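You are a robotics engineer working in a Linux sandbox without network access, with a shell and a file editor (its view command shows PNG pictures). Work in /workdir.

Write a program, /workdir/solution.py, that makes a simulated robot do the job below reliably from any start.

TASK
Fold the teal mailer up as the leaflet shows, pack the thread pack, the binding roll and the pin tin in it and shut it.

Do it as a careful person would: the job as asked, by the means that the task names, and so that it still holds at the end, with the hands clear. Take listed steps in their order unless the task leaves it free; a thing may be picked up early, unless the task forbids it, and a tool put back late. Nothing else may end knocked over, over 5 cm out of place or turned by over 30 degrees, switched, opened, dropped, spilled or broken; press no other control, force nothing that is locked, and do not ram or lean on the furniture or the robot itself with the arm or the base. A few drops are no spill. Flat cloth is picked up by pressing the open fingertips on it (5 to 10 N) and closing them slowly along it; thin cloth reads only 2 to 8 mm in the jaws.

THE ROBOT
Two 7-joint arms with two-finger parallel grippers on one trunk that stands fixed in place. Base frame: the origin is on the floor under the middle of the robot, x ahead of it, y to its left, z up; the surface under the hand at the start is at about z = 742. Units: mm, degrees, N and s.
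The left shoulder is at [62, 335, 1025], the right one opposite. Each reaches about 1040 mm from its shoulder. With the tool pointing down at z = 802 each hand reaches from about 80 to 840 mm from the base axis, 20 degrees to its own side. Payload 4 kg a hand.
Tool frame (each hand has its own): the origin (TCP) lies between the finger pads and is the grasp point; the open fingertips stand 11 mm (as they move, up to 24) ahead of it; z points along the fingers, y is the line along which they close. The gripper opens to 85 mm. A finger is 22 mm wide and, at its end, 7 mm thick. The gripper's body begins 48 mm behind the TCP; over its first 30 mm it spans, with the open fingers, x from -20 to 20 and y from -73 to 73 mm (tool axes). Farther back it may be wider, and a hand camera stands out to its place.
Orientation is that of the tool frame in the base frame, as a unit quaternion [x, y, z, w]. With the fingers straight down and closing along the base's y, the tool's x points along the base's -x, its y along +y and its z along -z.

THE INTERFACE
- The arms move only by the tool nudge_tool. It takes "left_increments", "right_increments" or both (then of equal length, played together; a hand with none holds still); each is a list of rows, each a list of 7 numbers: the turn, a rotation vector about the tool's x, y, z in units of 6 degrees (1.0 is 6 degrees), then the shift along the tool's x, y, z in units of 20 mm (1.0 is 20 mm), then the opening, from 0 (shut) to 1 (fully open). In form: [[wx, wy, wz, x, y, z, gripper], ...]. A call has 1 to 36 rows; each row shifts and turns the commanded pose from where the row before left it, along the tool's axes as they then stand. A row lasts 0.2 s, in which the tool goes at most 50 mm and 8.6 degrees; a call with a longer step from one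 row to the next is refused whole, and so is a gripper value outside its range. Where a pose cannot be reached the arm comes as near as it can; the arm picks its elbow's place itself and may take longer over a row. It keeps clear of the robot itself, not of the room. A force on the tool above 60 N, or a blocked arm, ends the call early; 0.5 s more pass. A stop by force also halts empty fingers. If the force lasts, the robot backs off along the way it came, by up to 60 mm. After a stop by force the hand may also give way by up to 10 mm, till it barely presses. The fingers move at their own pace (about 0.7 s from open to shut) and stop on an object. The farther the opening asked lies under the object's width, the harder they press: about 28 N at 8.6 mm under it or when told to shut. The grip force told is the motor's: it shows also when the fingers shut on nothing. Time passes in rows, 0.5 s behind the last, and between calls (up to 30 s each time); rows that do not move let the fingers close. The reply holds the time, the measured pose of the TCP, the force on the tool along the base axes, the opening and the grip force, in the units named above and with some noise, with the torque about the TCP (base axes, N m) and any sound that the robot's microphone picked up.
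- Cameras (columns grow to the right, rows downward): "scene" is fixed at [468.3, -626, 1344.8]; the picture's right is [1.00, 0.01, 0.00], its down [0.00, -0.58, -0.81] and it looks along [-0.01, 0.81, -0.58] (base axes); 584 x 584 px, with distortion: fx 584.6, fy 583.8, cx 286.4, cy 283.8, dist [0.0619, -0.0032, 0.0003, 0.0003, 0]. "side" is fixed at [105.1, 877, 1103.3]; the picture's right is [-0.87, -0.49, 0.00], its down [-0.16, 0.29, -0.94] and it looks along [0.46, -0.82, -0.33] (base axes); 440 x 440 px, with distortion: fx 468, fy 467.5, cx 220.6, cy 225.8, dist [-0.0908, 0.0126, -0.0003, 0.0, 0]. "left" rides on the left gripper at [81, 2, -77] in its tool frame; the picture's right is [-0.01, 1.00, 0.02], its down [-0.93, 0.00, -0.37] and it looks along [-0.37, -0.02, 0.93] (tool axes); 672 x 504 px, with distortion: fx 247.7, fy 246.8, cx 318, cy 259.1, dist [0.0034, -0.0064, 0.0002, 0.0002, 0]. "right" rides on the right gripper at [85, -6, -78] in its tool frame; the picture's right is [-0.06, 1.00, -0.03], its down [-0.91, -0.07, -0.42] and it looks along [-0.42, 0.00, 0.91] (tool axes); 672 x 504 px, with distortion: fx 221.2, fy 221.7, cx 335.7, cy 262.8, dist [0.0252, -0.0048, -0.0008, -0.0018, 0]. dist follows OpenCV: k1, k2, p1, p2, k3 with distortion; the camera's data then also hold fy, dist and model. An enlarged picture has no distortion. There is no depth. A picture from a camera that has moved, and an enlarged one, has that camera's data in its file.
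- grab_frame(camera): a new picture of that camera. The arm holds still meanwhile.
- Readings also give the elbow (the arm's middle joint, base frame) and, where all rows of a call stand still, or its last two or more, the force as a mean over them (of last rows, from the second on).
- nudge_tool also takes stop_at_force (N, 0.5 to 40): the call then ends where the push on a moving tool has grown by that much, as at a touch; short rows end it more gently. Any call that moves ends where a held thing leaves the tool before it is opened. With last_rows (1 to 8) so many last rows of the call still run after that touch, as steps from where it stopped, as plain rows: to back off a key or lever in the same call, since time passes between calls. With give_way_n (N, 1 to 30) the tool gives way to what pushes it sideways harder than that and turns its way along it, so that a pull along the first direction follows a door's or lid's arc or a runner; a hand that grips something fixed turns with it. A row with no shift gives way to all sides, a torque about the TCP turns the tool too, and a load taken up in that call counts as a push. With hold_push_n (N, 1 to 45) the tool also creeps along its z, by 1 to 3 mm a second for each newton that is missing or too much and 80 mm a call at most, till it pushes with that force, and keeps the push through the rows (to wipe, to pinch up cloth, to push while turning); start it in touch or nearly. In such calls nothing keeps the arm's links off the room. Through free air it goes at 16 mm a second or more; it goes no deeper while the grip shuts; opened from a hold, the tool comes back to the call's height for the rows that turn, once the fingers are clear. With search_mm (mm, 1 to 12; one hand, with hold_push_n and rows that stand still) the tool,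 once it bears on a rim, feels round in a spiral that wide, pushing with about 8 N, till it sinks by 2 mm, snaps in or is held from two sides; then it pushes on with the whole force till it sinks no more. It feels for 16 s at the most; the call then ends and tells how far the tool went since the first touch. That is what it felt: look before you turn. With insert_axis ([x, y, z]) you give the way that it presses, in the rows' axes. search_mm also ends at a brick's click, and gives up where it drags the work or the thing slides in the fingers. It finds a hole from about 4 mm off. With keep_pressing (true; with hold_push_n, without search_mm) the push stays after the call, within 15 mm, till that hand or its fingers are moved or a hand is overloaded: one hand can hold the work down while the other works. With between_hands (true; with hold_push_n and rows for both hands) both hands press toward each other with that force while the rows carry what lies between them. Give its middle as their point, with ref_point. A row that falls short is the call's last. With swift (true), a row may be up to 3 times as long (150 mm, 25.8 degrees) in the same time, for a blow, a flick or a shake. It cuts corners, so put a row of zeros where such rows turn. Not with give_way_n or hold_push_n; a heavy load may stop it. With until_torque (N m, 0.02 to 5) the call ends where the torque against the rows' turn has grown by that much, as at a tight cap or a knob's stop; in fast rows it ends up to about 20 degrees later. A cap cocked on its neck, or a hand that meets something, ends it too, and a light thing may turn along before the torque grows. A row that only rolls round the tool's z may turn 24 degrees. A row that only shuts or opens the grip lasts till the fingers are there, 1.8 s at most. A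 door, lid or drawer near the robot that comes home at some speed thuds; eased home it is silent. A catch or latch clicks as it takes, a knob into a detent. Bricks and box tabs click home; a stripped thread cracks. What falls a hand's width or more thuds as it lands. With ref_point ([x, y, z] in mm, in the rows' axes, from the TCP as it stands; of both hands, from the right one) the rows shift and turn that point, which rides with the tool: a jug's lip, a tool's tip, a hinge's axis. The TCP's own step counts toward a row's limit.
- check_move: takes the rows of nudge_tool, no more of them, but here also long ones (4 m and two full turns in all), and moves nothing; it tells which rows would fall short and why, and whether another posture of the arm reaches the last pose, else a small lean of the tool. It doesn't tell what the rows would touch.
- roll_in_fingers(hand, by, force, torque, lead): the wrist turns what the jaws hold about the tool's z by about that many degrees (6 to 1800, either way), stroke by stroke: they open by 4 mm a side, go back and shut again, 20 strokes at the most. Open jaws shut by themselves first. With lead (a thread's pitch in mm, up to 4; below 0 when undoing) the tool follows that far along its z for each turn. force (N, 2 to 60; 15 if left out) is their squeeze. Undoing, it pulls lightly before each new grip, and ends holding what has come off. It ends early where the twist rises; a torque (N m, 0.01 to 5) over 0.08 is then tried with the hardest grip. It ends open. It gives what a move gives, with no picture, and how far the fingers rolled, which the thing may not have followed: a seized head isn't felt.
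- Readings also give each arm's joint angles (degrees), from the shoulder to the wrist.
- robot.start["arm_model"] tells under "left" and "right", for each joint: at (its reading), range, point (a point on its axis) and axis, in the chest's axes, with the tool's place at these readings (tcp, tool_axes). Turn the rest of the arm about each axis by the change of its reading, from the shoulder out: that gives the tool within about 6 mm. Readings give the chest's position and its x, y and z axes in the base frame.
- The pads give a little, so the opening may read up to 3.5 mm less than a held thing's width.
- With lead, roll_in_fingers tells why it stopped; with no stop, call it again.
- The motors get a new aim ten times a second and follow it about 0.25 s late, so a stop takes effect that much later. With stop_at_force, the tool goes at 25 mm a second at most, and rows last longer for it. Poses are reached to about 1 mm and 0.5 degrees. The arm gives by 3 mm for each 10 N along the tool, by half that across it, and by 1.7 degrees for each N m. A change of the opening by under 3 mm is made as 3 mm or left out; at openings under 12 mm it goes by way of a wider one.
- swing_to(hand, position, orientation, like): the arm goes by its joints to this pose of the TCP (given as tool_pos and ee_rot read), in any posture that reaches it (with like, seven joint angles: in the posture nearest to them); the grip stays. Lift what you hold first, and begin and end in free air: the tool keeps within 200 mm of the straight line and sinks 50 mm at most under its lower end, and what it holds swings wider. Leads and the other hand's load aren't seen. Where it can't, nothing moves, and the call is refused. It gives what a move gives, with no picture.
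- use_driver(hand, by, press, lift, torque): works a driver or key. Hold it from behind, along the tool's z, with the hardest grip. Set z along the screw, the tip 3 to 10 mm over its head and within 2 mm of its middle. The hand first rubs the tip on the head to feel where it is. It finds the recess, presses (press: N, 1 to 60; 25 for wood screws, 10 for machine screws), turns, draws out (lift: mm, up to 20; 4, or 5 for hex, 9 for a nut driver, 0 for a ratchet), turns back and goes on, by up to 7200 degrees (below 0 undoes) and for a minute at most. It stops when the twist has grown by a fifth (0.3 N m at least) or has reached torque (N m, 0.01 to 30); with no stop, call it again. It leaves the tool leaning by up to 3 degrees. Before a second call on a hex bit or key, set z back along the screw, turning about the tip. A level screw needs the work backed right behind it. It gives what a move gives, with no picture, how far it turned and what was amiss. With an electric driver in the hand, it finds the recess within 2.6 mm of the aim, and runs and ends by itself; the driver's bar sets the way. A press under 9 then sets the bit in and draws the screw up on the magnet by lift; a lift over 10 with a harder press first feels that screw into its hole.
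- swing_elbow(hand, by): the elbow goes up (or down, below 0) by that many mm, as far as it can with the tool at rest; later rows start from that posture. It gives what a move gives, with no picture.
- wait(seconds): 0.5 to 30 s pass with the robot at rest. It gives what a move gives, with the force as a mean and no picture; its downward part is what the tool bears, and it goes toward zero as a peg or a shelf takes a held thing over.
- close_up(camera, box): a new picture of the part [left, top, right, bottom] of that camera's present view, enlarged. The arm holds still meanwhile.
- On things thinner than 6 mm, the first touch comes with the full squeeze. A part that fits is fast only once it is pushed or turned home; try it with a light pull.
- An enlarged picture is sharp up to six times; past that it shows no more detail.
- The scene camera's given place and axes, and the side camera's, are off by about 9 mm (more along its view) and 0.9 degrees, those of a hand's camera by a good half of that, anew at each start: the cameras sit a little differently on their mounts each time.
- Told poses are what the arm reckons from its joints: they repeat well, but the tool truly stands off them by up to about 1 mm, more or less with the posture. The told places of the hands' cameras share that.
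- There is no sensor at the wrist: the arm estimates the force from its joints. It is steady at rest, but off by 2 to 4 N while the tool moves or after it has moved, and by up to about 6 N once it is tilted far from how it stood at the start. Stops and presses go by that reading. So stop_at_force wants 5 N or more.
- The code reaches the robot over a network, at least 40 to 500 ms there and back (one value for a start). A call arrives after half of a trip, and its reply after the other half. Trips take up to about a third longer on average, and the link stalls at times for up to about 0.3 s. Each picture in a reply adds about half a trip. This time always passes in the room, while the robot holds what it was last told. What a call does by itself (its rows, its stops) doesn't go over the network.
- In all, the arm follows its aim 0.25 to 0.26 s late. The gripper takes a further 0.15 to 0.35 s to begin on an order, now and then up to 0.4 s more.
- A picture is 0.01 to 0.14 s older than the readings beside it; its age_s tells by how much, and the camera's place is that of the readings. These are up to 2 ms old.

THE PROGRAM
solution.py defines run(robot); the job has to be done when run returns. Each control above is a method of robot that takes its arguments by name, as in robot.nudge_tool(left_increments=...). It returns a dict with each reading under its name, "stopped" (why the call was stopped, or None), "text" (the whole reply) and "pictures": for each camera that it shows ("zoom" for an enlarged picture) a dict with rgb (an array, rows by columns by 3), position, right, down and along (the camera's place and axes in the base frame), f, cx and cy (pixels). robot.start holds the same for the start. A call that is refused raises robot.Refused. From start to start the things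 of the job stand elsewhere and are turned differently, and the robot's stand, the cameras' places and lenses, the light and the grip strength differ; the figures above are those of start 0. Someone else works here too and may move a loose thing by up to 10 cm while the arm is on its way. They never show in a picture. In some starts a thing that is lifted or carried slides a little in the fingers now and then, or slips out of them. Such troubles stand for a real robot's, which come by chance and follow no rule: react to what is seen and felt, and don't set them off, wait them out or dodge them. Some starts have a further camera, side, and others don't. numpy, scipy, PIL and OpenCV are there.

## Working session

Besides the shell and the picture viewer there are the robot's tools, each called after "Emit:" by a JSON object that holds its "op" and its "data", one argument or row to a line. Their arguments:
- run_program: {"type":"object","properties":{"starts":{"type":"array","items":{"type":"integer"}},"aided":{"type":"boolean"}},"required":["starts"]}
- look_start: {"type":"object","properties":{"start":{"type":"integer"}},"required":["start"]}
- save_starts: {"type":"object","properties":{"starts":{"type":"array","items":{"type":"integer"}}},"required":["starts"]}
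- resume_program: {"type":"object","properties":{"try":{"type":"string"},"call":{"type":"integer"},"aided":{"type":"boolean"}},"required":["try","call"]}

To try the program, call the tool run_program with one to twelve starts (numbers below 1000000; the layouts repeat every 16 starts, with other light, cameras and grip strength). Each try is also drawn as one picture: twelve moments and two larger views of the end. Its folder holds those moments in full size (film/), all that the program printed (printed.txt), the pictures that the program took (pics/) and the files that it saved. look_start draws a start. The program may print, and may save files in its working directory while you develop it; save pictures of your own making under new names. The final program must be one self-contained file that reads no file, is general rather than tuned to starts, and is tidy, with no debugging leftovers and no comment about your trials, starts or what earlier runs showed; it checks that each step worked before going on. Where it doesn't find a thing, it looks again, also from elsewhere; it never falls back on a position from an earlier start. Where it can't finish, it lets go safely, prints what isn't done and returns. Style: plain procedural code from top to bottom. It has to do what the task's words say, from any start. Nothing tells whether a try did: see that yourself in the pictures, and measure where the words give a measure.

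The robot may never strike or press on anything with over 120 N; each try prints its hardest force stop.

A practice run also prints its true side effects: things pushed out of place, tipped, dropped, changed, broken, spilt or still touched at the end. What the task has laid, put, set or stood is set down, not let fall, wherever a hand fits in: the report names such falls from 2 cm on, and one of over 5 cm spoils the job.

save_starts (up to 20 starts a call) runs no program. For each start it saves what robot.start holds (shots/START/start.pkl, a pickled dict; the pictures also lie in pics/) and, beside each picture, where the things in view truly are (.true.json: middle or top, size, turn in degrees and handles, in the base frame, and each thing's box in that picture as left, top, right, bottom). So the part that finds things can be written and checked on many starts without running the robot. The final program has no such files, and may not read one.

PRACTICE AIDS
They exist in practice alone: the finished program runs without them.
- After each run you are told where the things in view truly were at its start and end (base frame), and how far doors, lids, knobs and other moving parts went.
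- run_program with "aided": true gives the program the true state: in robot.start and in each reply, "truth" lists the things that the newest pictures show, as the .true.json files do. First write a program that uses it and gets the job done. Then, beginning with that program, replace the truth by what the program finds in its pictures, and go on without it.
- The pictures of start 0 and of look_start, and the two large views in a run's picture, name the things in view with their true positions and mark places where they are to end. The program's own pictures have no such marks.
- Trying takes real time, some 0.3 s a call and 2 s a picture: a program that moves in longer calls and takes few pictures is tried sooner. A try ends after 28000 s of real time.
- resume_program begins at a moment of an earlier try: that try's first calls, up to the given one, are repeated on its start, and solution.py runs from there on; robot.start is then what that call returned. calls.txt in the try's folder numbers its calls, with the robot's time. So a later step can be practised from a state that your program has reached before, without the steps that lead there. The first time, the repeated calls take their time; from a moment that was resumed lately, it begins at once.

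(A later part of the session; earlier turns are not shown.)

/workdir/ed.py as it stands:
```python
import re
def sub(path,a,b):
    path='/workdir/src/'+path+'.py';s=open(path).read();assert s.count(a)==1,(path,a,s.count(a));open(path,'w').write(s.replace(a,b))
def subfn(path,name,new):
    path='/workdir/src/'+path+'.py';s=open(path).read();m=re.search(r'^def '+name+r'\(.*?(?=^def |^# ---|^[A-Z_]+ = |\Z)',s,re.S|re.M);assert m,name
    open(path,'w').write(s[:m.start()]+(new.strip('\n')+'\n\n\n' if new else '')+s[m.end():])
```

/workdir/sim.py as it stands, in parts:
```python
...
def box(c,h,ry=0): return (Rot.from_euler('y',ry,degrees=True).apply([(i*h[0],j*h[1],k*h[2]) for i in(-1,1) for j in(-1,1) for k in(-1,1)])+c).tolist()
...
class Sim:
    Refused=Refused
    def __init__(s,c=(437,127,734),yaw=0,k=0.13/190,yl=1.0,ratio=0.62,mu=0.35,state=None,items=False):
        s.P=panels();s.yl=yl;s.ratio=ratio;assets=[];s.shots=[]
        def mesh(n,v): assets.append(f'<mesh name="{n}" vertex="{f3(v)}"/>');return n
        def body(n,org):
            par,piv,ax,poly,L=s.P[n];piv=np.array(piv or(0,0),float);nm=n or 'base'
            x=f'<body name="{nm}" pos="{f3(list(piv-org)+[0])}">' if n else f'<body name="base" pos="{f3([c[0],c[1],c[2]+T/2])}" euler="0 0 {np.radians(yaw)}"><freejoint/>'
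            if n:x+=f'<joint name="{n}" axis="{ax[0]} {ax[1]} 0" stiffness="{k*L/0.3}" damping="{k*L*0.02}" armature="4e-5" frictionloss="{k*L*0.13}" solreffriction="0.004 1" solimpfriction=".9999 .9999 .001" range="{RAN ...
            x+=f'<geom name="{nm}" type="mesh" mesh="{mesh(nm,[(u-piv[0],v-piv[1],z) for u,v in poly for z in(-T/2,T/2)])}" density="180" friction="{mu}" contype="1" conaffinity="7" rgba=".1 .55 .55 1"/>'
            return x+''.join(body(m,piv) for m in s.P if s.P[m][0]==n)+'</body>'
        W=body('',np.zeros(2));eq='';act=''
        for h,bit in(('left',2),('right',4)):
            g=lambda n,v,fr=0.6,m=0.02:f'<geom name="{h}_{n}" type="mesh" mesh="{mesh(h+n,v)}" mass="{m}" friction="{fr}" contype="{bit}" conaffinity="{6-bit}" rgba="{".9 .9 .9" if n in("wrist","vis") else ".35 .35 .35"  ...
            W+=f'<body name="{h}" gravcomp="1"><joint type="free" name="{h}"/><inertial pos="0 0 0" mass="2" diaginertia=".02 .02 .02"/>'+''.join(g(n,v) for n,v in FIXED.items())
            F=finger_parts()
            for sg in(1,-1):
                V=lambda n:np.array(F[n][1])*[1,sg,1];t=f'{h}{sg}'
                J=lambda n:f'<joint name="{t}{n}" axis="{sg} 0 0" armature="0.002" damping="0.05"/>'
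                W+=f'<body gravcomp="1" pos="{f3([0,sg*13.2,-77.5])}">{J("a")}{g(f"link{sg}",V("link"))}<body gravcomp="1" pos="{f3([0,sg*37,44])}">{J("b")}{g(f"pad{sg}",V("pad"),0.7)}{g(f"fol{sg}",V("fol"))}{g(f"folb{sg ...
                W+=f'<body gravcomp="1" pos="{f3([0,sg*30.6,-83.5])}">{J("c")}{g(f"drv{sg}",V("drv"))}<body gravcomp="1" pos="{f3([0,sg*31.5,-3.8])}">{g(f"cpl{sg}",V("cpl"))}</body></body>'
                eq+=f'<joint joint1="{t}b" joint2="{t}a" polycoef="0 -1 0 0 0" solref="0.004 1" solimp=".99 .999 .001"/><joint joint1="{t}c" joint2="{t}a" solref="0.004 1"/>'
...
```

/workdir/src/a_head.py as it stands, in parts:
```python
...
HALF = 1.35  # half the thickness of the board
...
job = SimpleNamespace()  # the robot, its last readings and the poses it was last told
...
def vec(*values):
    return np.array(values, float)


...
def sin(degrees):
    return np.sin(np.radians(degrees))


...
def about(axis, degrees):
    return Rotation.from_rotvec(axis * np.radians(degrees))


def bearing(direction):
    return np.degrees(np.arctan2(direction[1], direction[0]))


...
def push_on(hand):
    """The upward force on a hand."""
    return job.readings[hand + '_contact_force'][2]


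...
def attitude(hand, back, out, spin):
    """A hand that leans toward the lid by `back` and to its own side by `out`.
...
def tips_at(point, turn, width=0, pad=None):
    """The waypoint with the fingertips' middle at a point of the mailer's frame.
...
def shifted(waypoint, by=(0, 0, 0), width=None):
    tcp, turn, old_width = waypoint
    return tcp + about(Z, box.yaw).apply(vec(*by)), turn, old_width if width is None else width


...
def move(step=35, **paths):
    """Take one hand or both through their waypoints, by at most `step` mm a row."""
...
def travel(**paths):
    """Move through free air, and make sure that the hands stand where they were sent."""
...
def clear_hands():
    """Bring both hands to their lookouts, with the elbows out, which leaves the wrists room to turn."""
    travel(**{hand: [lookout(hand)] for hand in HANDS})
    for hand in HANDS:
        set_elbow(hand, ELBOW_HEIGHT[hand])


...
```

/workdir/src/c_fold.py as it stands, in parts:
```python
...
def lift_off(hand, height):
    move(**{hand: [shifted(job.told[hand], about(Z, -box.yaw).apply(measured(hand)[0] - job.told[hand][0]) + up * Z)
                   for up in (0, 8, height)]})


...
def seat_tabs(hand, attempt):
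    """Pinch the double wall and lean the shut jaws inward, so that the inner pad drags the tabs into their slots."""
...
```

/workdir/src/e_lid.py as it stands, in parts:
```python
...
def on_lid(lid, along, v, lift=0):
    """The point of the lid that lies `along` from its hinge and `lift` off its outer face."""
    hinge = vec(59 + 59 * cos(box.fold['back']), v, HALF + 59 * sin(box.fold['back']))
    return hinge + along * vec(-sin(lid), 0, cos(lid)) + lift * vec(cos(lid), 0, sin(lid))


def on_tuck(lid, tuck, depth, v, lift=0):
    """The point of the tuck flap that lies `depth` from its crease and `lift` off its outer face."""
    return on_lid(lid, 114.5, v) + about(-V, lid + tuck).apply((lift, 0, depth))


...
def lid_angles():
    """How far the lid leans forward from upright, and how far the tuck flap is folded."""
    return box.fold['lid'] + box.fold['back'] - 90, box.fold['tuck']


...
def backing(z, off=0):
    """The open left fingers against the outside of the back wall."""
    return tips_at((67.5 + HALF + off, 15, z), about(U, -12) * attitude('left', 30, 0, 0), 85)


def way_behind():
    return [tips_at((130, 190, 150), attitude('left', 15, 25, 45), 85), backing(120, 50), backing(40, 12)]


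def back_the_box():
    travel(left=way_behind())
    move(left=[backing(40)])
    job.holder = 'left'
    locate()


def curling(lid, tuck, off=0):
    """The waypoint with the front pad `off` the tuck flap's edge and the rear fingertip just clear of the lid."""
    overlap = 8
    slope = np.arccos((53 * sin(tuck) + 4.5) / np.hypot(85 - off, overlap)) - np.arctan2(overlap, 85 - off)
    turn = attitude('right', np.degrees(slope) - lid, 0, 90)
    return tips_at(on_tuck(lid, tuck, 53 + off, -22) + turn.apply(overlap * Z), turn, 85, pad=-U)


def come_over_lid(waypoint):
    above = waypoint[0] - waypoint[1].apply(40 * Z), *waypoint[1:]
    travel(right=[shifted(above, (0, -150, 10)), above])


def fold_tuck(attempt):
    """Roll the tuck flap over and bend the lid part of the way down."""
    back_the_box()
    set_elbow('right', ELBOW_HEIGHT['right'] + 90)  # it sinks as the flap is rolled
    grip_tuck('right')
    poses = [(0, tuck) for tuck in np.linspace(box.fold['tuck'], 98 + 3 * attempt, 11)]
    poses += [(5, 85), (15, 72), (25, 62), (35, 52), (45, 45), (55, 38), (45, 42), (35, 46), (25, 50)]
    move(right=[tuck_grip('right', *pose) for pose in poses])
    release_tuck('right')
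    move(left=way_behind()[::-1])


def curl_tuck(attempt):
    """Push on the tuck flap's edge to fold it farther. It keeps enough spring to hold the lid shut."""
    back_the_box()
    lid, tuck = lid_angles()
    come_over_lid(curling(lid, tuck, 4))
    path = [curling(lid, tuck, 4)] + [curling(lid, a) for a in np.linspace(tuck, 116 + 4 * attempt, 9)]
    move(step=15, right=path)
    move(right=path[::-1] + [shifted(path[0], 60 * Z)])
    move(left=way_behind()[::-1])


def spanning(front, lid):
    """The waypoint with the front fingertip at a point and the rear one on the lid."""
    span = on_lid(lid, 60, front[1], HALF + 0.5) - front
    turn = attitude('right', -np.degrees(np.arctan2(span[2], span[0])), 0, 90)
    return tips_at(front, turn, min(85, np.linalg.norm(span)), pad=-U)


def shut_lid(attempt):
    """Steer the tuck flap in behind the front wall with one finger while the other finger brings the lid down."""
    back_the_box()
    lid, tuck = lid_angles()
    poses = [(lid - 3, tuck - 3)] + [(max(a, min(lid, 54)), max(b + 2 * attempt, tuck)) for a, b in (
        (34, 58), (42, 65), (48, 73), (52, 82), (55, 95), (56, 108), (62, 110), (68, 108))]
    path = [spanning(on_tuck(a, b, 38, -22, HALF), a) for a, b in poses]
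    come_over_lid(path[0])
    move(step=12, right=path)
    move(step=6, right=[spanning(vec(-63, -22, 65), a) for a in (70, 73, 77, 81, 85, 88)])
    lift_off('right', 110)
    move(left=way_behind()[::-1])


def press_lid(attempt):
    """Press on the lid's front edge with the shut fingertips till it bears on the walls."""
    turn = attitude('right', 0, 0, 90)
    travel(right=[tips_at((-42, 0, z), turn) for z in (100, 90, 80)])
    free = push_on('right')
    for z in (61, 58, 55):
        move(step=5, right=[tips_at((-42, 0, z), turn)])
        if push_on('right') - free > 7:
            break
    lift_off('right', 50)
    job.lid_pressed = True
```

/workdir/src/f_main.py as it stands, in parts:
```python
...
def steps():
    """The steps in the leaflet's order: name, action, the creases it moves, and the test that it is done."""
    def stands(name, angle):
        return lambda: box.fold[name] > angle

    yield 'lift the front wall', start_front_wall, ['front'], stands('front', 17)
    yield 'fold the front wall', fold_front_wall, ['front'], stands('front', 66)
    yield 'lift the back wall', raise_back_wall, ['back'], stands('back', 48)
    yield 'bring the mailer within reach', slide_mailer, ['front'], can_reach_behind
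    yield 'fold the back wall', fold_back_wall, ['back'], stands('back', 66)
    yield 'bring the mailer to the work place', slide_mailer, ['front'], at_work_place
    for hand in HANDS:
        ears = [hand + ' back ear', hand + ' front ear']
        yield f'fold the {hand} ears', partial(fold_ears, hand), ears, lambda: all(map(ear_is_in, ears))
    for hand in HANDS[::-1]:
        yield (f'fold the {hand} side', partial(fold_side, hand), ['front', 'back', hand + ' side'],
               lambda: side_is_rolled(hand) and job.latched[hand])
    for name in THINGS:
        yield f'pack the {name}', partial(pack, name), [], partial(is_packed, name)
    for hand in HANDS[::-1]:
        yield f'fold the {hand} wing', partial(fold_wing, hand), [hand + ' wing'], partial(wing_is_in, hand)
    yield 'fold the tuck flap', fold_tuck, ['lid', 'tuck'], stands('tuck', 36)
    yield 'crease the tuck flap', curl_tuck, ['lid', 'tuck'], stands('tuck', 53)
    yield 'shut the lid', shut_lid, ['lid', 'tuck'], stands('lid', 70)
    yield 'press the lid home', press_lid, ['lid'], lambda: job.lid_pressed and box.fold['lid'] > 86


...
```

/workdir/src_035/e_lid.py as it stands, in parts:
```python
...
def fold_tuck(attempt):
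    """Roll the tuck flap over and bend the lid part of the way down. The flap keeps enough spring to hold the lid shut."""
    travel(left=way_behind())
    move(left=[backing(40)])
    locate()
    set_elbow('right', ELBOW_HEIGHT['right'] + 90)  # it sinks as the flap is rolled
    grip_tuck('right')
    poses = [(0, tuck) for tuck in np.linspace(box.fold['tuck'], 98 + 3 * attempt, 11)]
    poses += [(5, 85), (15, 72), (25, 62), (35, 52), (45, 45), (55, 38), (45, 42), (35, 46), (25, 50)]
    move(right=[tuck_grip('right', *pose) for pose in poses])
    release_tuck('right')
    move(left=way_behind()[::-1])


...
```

```bash
cd /workdir && python3 - <<'E'
from ed import *
subfn('e_lid','come_over_lid','''
def come_over_lid(waypoint, back):
    travel(right=[shifted(waypoint, (back, -150, 45)), shifted(waypoint, (back, 0, 35))])
''')
sub('e_lid','come_over_lid(curling(lid, tuck, 4))','come_over_lid(curling(lid, tuck, 4), 0.6 * (54 - lid))')
sub('e_lid','come_over_lid(path[0])','come_over_lid(path[0], 30)')
sub('e_lid','''    poses = [(lid - 3, tuck - 3)] + [(max(a, min(lid, 54)), max(b + 2 * attempt, tuck)) for a, b in (
        (34, 58), (42, 65), (48, 73),''','''    poses = [(max(a, min(lid, 54)), max(b + 2 * attempt, tuck)) for a, b in (
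        (38, 55), (43, 65), (48, 73),''')
E
./loc2 nO 'do("crease","press")' 2>&1 | cut -c1-200| head -22; cat drun; time ./drun 2>&1 | tail -40 | cut -c1-220
```

```text
== curl_tuck 0 call 2
travel t494 l[81,15,40] f[0,0,0] w85 | F=88 B=91 lid=24 tuck=50 lfe=89 lbe=89 lo=89 lt=89 li=89 lw=95 rfe=89 rbe=89 ro=89 rt=89 ri=89 rw=96 x=433 y=215 yaw=11
curl_tuck t501 r[12,-22,101] f[-2,-0,1] w85 | tuck=114
curl_tuck t504 r[-10,-22,214] f[0,0,0] w85 | tuck=62
== shut_lid 0 call 9
shut_lid t520 r[-25,-22,76] f[-1,-0,2] w59 | lid=66 tuck=106
shut_lid t522 r[-33,-22,66] f[-1,-0,2] w62 | F=84 lid=85 tuck=92
== press_lid 0 call 17
press_lid t532 r[-42,0,62] f[-1,0,1] w-0 | lid=89 tuck=90
press_lid t533 r[-42,0,58] f[-1,0,6] w-0 | lid=91 tuck=88
#!/usr/bin/env python3
import sys,os,glob
from dry import *
from multiprocessing import Pool
for f in sorted(glob.glob('src/*.py'))+['dev_truth.py']:exec(open(f).read())
D.verbose=0
def locate(*a):pass
def push_on(h):return 30*(job.told[h][0][2]<box.origin[2]+12 and job.told[h][2]==85)
_r=Sim.reply
def reply(s):
    r=_r(s)
    for h in HANDS:r[h+'_width']=max(6.5,r[h+'_width']);r[h+'_finger_force']=20
    return r
Sim.reply=reply
def like(h,wp,sw):
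    q=ik(h,[0,50,-30,90,0,50,60],wp[0],wp[1].as_matrix(),200)[0]
    for i in range(60):
        q[2]-=np.clip(sw-swivel(h,q),-8,8);q=ik(h,q,wp[0],wp[1].as_matrix())[0]
    return q
from tr import truth
use_truth()
def locate(*a):pass
def slide_if(a):
    if not can_reach_behind():slide_mailer(a)
def slide2(a):
    if not at_work_place():slide_mailer(a)
_look=look_into_box
def look_into_box():
    t=D.T[D.item];t['centre']=list(to_base(vec(*berth(D.item),17)));t['yaw']=box.yaw;_look()
def one(i):
    T=truth(i);m=T['teal mailer'];L=(*m['centre'][:2],m['foot_top_z'][0],m['yaw']+90)
    r=Sim(L[:3],L[3],[T[n] for n in THINGS]);dev_init(r)
    st=[(lambda a:survey(),(),{}),(start_front_wall,(),{'front':28}),(fold_front_wall,(),{'front':75}),(raise_back_wall,(),{'back':65}),(slide_if,(),{}),(fold_back_wall,(),{'back':75}),(slide2,(),{})]
    st+=[(fold_ears,('left',),{}),(fold_ears,('right',),{'back':89}),(fold_side,('right',),{'right outer':90,'right top':180}),(fold_side,('left',),{})]+[(pack,(n,),{}) for n in THINGS]+[(fold_wing,('right',),{}),(fold_wing,('left',),{}),(fold_tuck,(),{'lid':25,'tuck':50}),(shut_lid,(),{}),(press_lid,(),{})]
    out=''
    for f,a,ch in st:
        D.item=a and a[0];r.stage=f.__name__+''.join(x[0] for x in a);f(*a,0);clear_hands();box.fold.update(ch)
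        bad={k:v for k,v in r.log[r.stage].items() if v<{'4':3,'7':3,'5':10,'t':-60}.get(k[1],10 if k=='gap' else 3)}
        if bad:out+=f" {r.stage}({' '.join(f'{k}:{v:.0f}' for k,v in bad.items())})"
    return f"{i} {vec(*job.work_place)} sw{[round(swivel(h,r.q[h])) for h in HANDS]} t{r.t:.0f}"+out
for s in Pool(2).map(one,eval(sys.argv[1]+',') if len(sys.argv)>1 else range(16)):builtins.print(s)
multiprocessing.pool.RemoteTraceback: 
"""
Traceback (most recent call last):
  File "/workdir/./drun", line 37, in one
    D.item=a and a[0];r.stage=f.__name__+''.join(x[0] for x in a);f(*a,0);clear_hands();box.fold.update(ch)
                                                                  ~^^^^^^
  File "<string>", line 319, in fold_side
Trouble: the tabs did not click
"""

The above exception was the direct cause of the following exception:

Traceback (most recent call last):
  File "/workdir/./drun", line 41, in <module>
    for s in Pool(2).map(one,eval(sys.argv[1]+',') if len(sys.argv)>1 else range(16)):builtins.print(s)
             ~~~~~~~~~~~^^^^^^^^^^^^^^^^^^^^^^^^^^^^^^^^^^^^^^^^^^^^^^^^^^^^^^^^^^^^^
Trouble: the tabs did not click
real	0m9.366s
user	0m17.959s
sys	0m0.116s
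```

```bash
cd /workdir && python3 - <<'E'
s=open('drun').read()
s=s.replace("def one(i):","_seat=seat_tabs\ndef seat_tabs(*a):_seat(*a);job.clicks=1\ndef one(i):").replace("(fold_ears,('right',),{'back':89}),(fold_side,('right',),{","(fold_ears,('right',),{'back':63}),(fold_side,('right',),{'back':89,'front':88,").replace("(shut_lid,(),{})","(curl_tuck,(),{'tuck':60}),(shut_lid,(),{})")
open('drun','w').write(s)
E
time ./drun 2>&1 | tail -40 | cut -c1-220
```

```text
/workdir/dry.py:17: RuntimeWarning: divide by zero encountered in scalar divide
  q=np.clip(q+dq*min(1,8/abs(dq).max()),RG[:,0],RG[:,1])
/workdir/dry.py:17: RuntimeWarning: divide by zero encountered in scalar divide
  q=np.clip(q+dq*min(1,8/abs(dq).max()),RG[:,0],RG[:,1])
0 [400. 280.  11.] sw[65, -72] t566 curl_tuck(r4:-60 r5:-192 r6:-192) shut_lid(r4:-61 r6:-49) press_lid(r6:2)
1 [430. 220.  11.] sw[70, -67] t569 curl_tuck(gap:-1 r4:-261 r5:-261 r6:-261) shut_lid(gap:-21 r3:-85 r4:-232 r5:-232 r6:-232) press_lid(r6:2)
2 [430. 220.  11.] sw[71, -67] t574 curl_tuck(gap:-1 r4:-261 r5:-261 r6:-261) shut_lid(gap:-22 r3:-85 r4:-232 r5:-232 r6:-232) press_lid(r6:2)
3 [430. 220.  11.] sw[71, -67] t568 fold_front_wall(lelbow:-4) raise_back_wall(lelbow:-19) curl_tuck(gap:-1 r4:-262 r5:-262 r6:-262) shut_lid(gap:-22 r3:-85 r4:-233 r5:-233 r6:-233) press_lid(r6:2)
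4 [410. 275.  11.] sw[66, -72] t566 curl_tuck(r4:-63 r5:-223 r6:-223) shut_lid(r4:-64 r6:-52) press_lid(r6:2)
5 [445. 220.  11.] sw[70, -67] t576 fold_tuck(relbow:-59) curl_tuck(gap:3 r4:-167 r5:-252 r6:-252) shut_lid(gap:-21 r3:-76 r4:-223 r5:-223 r6:-223) press_lid(r6:2)
6 [420. 280.  11.] sw[65, -73] t570 fold_sidel(l7:3) curl_tuck(r4:-67 r5:-190 r6:-190) shut_lid(r4:-69 r6:-56) press_lid(r6:2)
7 [430. 220.  11.] sw[69, -67] t572 curl_tuck(gap:-1 r4:-263 r5:-263 r6:-263) shut_lid(gap:-23 r3:-84 r4:-233 r5:-233 r6:-233) press_lid(r6:2)
8 [420. 250.  11.] sw[68, -70] t568 curl_tuck(gap:5 r4:-102 r5:-262 r6:-262) shut_lid(gap:-12 r3:-64 r4:-201 r5:-232 r6:-232 relbow:-11) press_lid(r6:2)
9 [430. 220.  11.] sw[69, -67] t573 curl_tuck(gap:-2 r4:-237 r5:-263 r6:-263) shut_lid(gap:-25 r3:-83 r4:-234 r5:-234 r6:-234 relbow:-0) press_lid(r6:2)
10 [410. 260.  11.] sw[66, -70] t567 curl_tuck(gap:6 r4:-99 r5:-230 r6:-230) shut_lid(r4:-55 r6:-55) press_lid(r6:2)
11 [430. 220.  11.] sw[70, -67] t571 fold_front_wall(lelbow:-7) raise_back_wall(lelbow:-25) curl_tuck(gap:-1 r4:-261 r5:-261 r6:-261) shut_lid(gap:-21 r3:-85 r4:-232 r5:-232 r6:-232) press_lid(r6:2)
12 [430. 260.  11.] sw[68, -70] t571 curl_tuck(r4:-64 r5:-222 r6:-222) shut_lid(r4:-65 r6:-65) press_lid(r6:2)
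13 [430. 275.  11.] sw[69, -72] t567 curl_tuck(r4:-72 r5:-213 r6:-213) shut_lid(r4:-74 r6:-62) press_lid(r6:2)
14 [430. 220.  11.] sw[69, -67] t577 curl_tuck(gap:-1 r4:-261 r5:-261 r6:-261) shut_lid(gap:-22 r3:-85 r4:-232 r5:-232 r6:-232) press_lid(r6:2)
15 [440. 260.  11.] sw[69, -71] t573 curl_tuck(r3:-84 r4:-68 r6:-110 relbow:-99) shut_lid(r4:-70 r6:-58) press_lid(r6:2)
real	0m34.923s
user	1m8.182s
sys	0m0.112s
```

```bash
cd /workdir && python3 - <<'E'
from ed import *
subfn('e_lid','curling','''
def forked(front, back, width):
    """The right hand over the lid, leaning to its own side and `back`, with the front pad's lowest corner at a point."""
    turn = about(V, back) * attitude('right', 0, 32, 90)
    return tips_at(front + turn.apply(11 * U), turn, width, pad=-U)


def curling(lid, tuck, off=0):
    """The waypoint with the front pad `off` the tuck flap's edge and the rear fingertip just clear of the lid."""
    overlap = 8
    back = np.degrees(np.arccos((53 * sin(tuck) + 4.5) / np.hypot(85 - off, overlap)) - np.arctan2(overlap, 85 - off)) - lid
    return forked(on_tuck(lid, tuck, 53 + off, -20) - about(V, back).apply(overlap * Z), back, 85)
''')
subfn('e_lid','spanning','''
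def spanning(front, lid):
    """The waypoint with the front fingertip at a point and the rear one on the lid."""
    span = on_lid(lid, 60, front[1], HALF + 0.5) - front
    return forked(front, -bearing(span[::2]), min(85, np.linalg.norm(span)))
''')
s=open('src/e_lid.py').read().replace('-22','-20');open('src/e_lid.py','w').write(s)
E
./loc2 nO 'do("crease","press")' 2>&1 | cut -c1-200| head -22;  ./drun 0,1,5,15 2>&1 | tail -4 | cut -c1-220
```

```text
== curl_tuck 0 call 2
travel t494 l[81,15,40] f[0,0,0] w85 | F=88 B=91 lid=24 tuck=50 lfe=89 lbe=89 lo=89 lt=89 li=89 lw=95 rfe=89 rbe=89 ro=89 rt=89 ri=89 rw=96 x=433 y=215 yaw=11
   ! ['lid/right_palm 14', 'tuck flap/right_link-1 12']
curl_tuck t500 r[13,-11,110] f[-5,-0,10] w85 | lid=27 tuck=109 tilt=2
   ! ['lid/right_palm 2', 'tuck flap/right_link-1 9']
curl_tuck t503 r[-8,-11,219] f[0,0,0] w85 | lid=25 tuck=59 tilt=0
== shut_lid 0 call 9
shut_lid t519 r[-26,-11,81] f[-1,-0,1] w59 | lid=66 tuck=106
shut_lid t520 r[-32,-11,71] f[-1,-0,2] w62 | F=84 lid=85 tuck=92
== press_lid 0 call 17
press_lid t530 r[-42,0,62] f[-1,0,1] w-0 | lid=89 tuck=90
press_lid t532 r[-42,0,58] f[-1,0,6] w-0 | lid=91
0 [400. 280.  11.] sw[65, 55] t565 curl_tuck(gap:-6)
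1 [430. 220.  11.] sw[70, 58] t568 curl_tuck(gap:-6)
5 [445. 220.  11.] sw[70, 56] t575 fold_tuck(relbow:-59) curl_tuck(gap:-6)
15 [440. 260.  11.] sw[69, 55] t572 curl_tuck(gap:-6)
```

```bash
cd /workdir && python3 - <<'E'
from ed import *
subfn('e_lid','curling','''
def curling(lid, tuck, off=0):
    """The waypoint with the front pad `off` the tuck flap's edge and the rear fingertip just clear of the lid."""
    overlap, span = 8, np.interp(tuck, [50, 100, 130], [80, 63, 49])
    back = np.degrees(np.arccos((53 * sin(tuck) + 4) / np.hypot(span, overlap)) - np.arctan2(overlap, span)) - lid
    return forked(on_tuck(lid, tuck, 53 + off, -20) - about(V, back).apply(overlap * Z), back, span + off)
''')
subfn('e_lid','come_over_lid','''
def come_over_lid(waypoint):
    travel(right=[shifted(waypoint, (0, -150, 50)), shifted(waypoint, (15, 0, 35))])
''')
subfn('e_lid','curl_tuck','''
def curl_tuck(attempt):
    """Pinch the tuck flap's edge toward the lid to fold it farther. It keeps enough spring to hold the lid shut."""
    back_the_box()
    lid, tuck = lid_angles()
    path = [curling(lid + 2, tuck, 5)] + [curling(lid + 5, a) for a in np.linspace(tuck, 116 + 4 * attempt, 9)]
    come_over_lid(path[0])
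    move(step=15, right=path + path[-1:])
    move(right=path[::-1] + [path[0], shifted(path[0], (10, -20, 50))])
    move(left=way_behind()[::-1])
''')
sub('e_lid','come_over_lid(path[0], 30)','come_over_lid(shifted(path[0], 13 * U))')
sub('e_lid',"(67.5 + HALF + off, 15, z), about(U, -12)","(67.5 + HALF + off, 10, z), about(U, -20)")
s=open('src/e_lid.py').read().replace('backing(40','backing(36');open('src/e_lid.py','w').write(s)
E
for mu in 0.35 1; do P="mu=$mu" ./loc2 nO 'do("crease","press")' 2>&1 | cut -c1-200| head -12; done;  ./drun 0,1,5,15 2>&1 | tail -4 | cut -c1-220
```

```text
== curl_tuck 0 call 2
travel t494 l[81,10,36] f[0,0,0] w85 | F=88 B=91 lid=24 tuck=50 lfe=89 lbe=89 lo=89 lt=89 li=89 lw=95 rfe=89 rbe=89 ro=89 rt=89 ri=89 rw=96 x=433 y=215 yaw=11
   ! ['tuck flap/right_link-1 4']
curl_tuck t500 r[-1,-12,131] f[-1,-2,19] w57 | tuck=83
   ! ['tuck flap/right_link-1 4']
curl_tuck t503 r[-2,-31,207] f[0,0,0] w85 | lid=26 tuck=51 x=430
== curl_tuck 1 call 9
   ! ['tuck flap/right_link-1 7']
curl_tuck t519 r[1,-12,130] f[-1,-2,24] w56 | tuck=87 y=211
   ! ['tuck flap/right_link-1 4']
curl_tuck t522 r[-3,-31,205] f[0,0,0] w85 | tuck=51 x=426
== curl_tuck 2 call 16
== curl_tuck 0 call 2
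travel t494 l[81,10,36] f[0,0,0] w85 | F=88 B=91 lid=24 tuck=50 lfe=89 lbe=89 lo=89 lt=89 li=89 lw=95 rfe=89 rbe=89 ro=89 rt=89 ri=89 rw=96 x=433 y=215 yaw=11
   ! ['tuck flap/right_link-1 3']
curl_tuck t500 r[-1,-11,131] f[-1,-1,20] w57 | tuck=83
   ! ['tuck flap/right_link-1 2']
curl_tuck t503 r[-2,-31,207] f[0,0,0] w85 | tuck=51 x=431
== curl_tuck 1 call 9
curl_tuck t519 r[0,-11,130] f[-1,-1,24] w56 | tuck=90 y=212
curl_tuck t522 r[-3,-31,205] f[0,0,0] w85 | tuck=43 x=428
== curl_tuck 2 call 16
   ! ['tuck flap/right_link-1 7']
curl_tuck t537 r[3,-12,130] f[-2,-1,28] w56 | tuck=86 x=425 y=210 yaw=14 tilt=3
0 [400. 280.  11.] sw[66, 55] t564
1 [430. 220.  11.] sw[72, 58] t567
5 [445. 220.  11.] sw[70, 57] t574 fold_tuck(relbow:-59)
15 [440. 260.  11.] sw[69, 55] t571
```

```bash
cd /workdir && python3 - <<'E'
from ed import *
for f in ('curling','come_over_lid','curl_tuck','forked'):subfn('e_lid',f,'')
subfn('e_lid','spanning','''
def spanning(front, lid):
    """The waypoint with the lowest corner of the front finger at a point, and the rear finger on the lid."""
    span = on_lid(lid, 64, front[1], HALF + 0.5) - front
    turn = about(V, min(26, -bearing(span[::2]))) * attitude('right', 0, 30, 90)
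    return tips_at(front + turn.apply(11 * U), turn, min(85, np.linalg.norm(span)), pad=-U)
''')
subfn('e_lid','shut_lid','''
def shut_lid(attempt):
    """Steer the tuck flap in behind the front wall with one finger while the other finger brings the lid down."""
    if box.fold['lid'] > 38:
        fold_tuck(attempt)
        clear_hands()
        locate('lid', 'tuck')
    back_the_box()
    lid, tuck = lid_angles()
    # The lid sinks as far as the push on the flap takes it anyway, so that the fingertip does not slip.
    poses = [(min(56, lid + 1.8 * (a - tuck)), a, 42) for a in tuck + np.linspace(0, 1, 10) ** 1.5 * (109 - tuck)]
    path = [spanning(on_tuck(a, b, depth, -20, HALF), a) for a, b, depth in poses + [(62, 111, 40), (68, 109, 38)]]
    travel(right=[shifted(path[0], (0, -150, 40)), shifted(path[0], (5, 0, 25))])
    move(step=12, right=path)
    move(step=6, right=[spanning(vec(-63, -20, 65), a) for a in (70, 73, 77, 81, 85, 88)])
    lift_off('right', 110)
    move(left=way_behind()[::-1])
''')
sub('e_lid','"""Roll the tuck flap over and bend the lid part of the way down."""','"""Roll the tuck flap over and bend the lid part of the way down. The flap keeps enough spring to hold the lid shut."""')
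sub('f_main',"""    yield 'crease the tuck flap', curl_tuck, ['lid', 'tuck'], stands('tuck', 53)
""","")
sub('f_main',"stands('lid', 70)","stands('lid', 66)")
s=open('sim.py').read().replace('fr=0.6,m=0.02','fr=pad,m=0.02').replace('mu=0.35,state','mu=0.35,pad=0.6,state');open('sim.py','w').write(s)
s=open('drun').read().replace("(curl_tuck,(),{'tuck':60}),","");open('drun','w').write(s)
E
for mu in 0.15 0.35 1; do P="mu=$mu,pad=$mu" ./loc2 nO 'j=r.m.joint("tuck flap").qposadr[0];r.m.qpos_spring[j]-=0.1;r.d.qpos[j]-=0.1;locate();do("shut","press")' 2>&1 | cut -c1-200| head -9; done;  ./drun 0,1,5,15 2>&1 | tail -4 | cut -c1-220
```

```text
locate t490 | F=88 B=91 lid=24 tuck=50 lfe=89 lbe=89 lo=89 lt=89 li=89 lw=95 rfe=89 rbe=89 ro=89 rt=89 ri=89 rw=96 x=433 y=215 yaw=11
== shut_lid 0 call 2
travel t494 l[81,10,36] f[0,0,0] w85 | tuck=44
shut_lid t501 r[-29,-11,82] f[-2,-0,3] w55 | lid=66 tuck=105
shut_lid t503 r[-35,-11,71] f[-1,-0,2] w57 | F=84 lid=86 tuck=92
== press_lid 0 call 10
press_lid t513 r[-42,0,61] f[-0,0,1] w-0 | lid=89 tuck=89
press_lid t514 r[-42,0,58] f[-1,0,6] w-0 | lid=92
locate t490 | F=88 B=91 lid=24 tuck=50 lfe=89 lbe=89 lo=89 lt=89 li=89 lw=95 rfe=89 rbe=89 ro=89 rt=89 ri=89 rw=96 x=433 y=215 yaw=11
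== shut_lid 0 call 2
travel t494 l[81,10,36] f[0,0,0] w85 | tuck=44
shut_lid t501 r[-29,-11,82] f[-2,-0,3] w55 | lid=66 tuck=105
shut_lid t503 r[-35,-11,71] f[-1,-0,2] w57 | F=84 lid=85 tuck=92
== press_lid 0 call 10
press_lid t513 r[-42,0,62] f[-1,0,1] w-0 | lid=89 tuck=90
press_lid t514 r[-42,0,58] f[-1,0,6] w-0 | lid=91
locate t490 | F=88 B=91 lid=24 tuck=50 lfe=89 lbe=89 lo=89 lt=89 li=89 lw=95 rfe=89 rbe=89 ro=89 rt=89 ri=89 rw=96 x=433 y=215 yaw=11
== shut_lid 0 call 2
travel t494 l[81,10,36] f[0,0,0] w85 | tuck=44
shut_lid t501 r[-29,-11,82] f[-1,-0,3] w55 | lid=65 tuck=107
shut_lid t503 r[-35,-11,72] f[-1,-0,4] w57 | F=84 lid=84 tuck=93
== press_lid 0 call 10
press_lid t513 r[-42,0,62] f[-1,0,2] w-0 | lid=89 tuck=90
press_lid t514 r[-42,0,58] f[-1,0,6] w-0 | lid=92 tuck=87
0 [400. 280.  11.] sw[67, 54] t544
1 [430. 220.  11.] sw[68, 58] t546
5 [445. 220.  11.] sw[66, 57] t553 fold_tuck(relbow:-59)
15 [440. 260.  11.] sw[65, 55] t550
```

```bash
cd /workdir && sed 's/^for s in Pool.*/_m2=move\ndef move(step=35,**p):\n    _m2(step=step,**p)\n    r=job.robot\n    if r.stage in("fold_tuck","shut_lid","press_lid") and "right" in p:builtins.print(r.stage,round(swivel("right",r.q["right"])),r.q["right"].round(),round(job.readings["right_elbow"][2]),round(strain("right",p["right"])))\none(1)/' drun > /tmp/dr2; cp /tmp/dr2 ./dr2; python3 dr2; rm dr2
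```

```text
fold_tuck 93 [-20.  90. -93.  86.  27.  38.  65.] 1033 0
fold_tuck 91 [-13.  90. -91.  85.  29.  33.  64.] 1030 0
fold_tuck 75 [-18.  89. -69. 117.  56. -20. 116.] 1039 0
fold_tuck 75 [-18.  89. -69. 117.  56. -20. 116.] 1039 0
fold_tuck 81 [-30.  91. -76. 122.  62. -10. 112.] 1024 0
fold_tuck 52 [-31.  55. -70. 121.   6.  13.  68.] 1272 0
shut_lid 54 [ 24.  69. -57.  36.  13.  86.  41.] 1184 0
shut_lid 11 [ 41.  40. -16. 105.  38.  -0.  19.] 1347 0
shut_lid 42 [ 18.  57. -51.  87.  30.  33.  33.] 1257 0
shut_lid 43 [ 16.  49. -58.  80.  25.  47.  34.] 1302 0
shut_lid 57 [-33.  58. -74. 120.  26.  14.  49.] 1252 0
press_lid 32 [ 45.  59. -36.  56.  32.  74.  26.] 1247 37
press_lid 32 [ 45.  60. -36.  57.  32.  72.  25.] 1240 37
press_lid 32 [ 45.  60. -36.  57.  32.  71.  25.] 1239 37
press_lid 32 [ 45.  60. -36.  57.  32.  71.  25.] 1237 37
press_lid 32 [ 45.  57. -37.  54.  31.  77.  26.] 1256 37
press_lid 56 [-32.  58. -74. 121.  23.  14.  51.] 1255 0
```

```bash
cd /workdir && python3 - <<'E'
from ed import *
sub('e_lid','''    turn = attitude('right', 0, 0, 90)
    travel(right=[tips_at((-42, 0, z), turn) for z in (100, 90, 80)])
    free = push_on('right')
    for z in (61, 58, 55):''','''    turn = attitude('right', 0, 16, 90)
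    travel(right=[tips_at((-42, 0, z), turn) for z in (120, 100, 85)])
    free = push_on('right')
    for z in (64, 61, 58):''')
E
./mk "use_truth();D.rec=True;_run(robot)"
```

```text
(no output)
```

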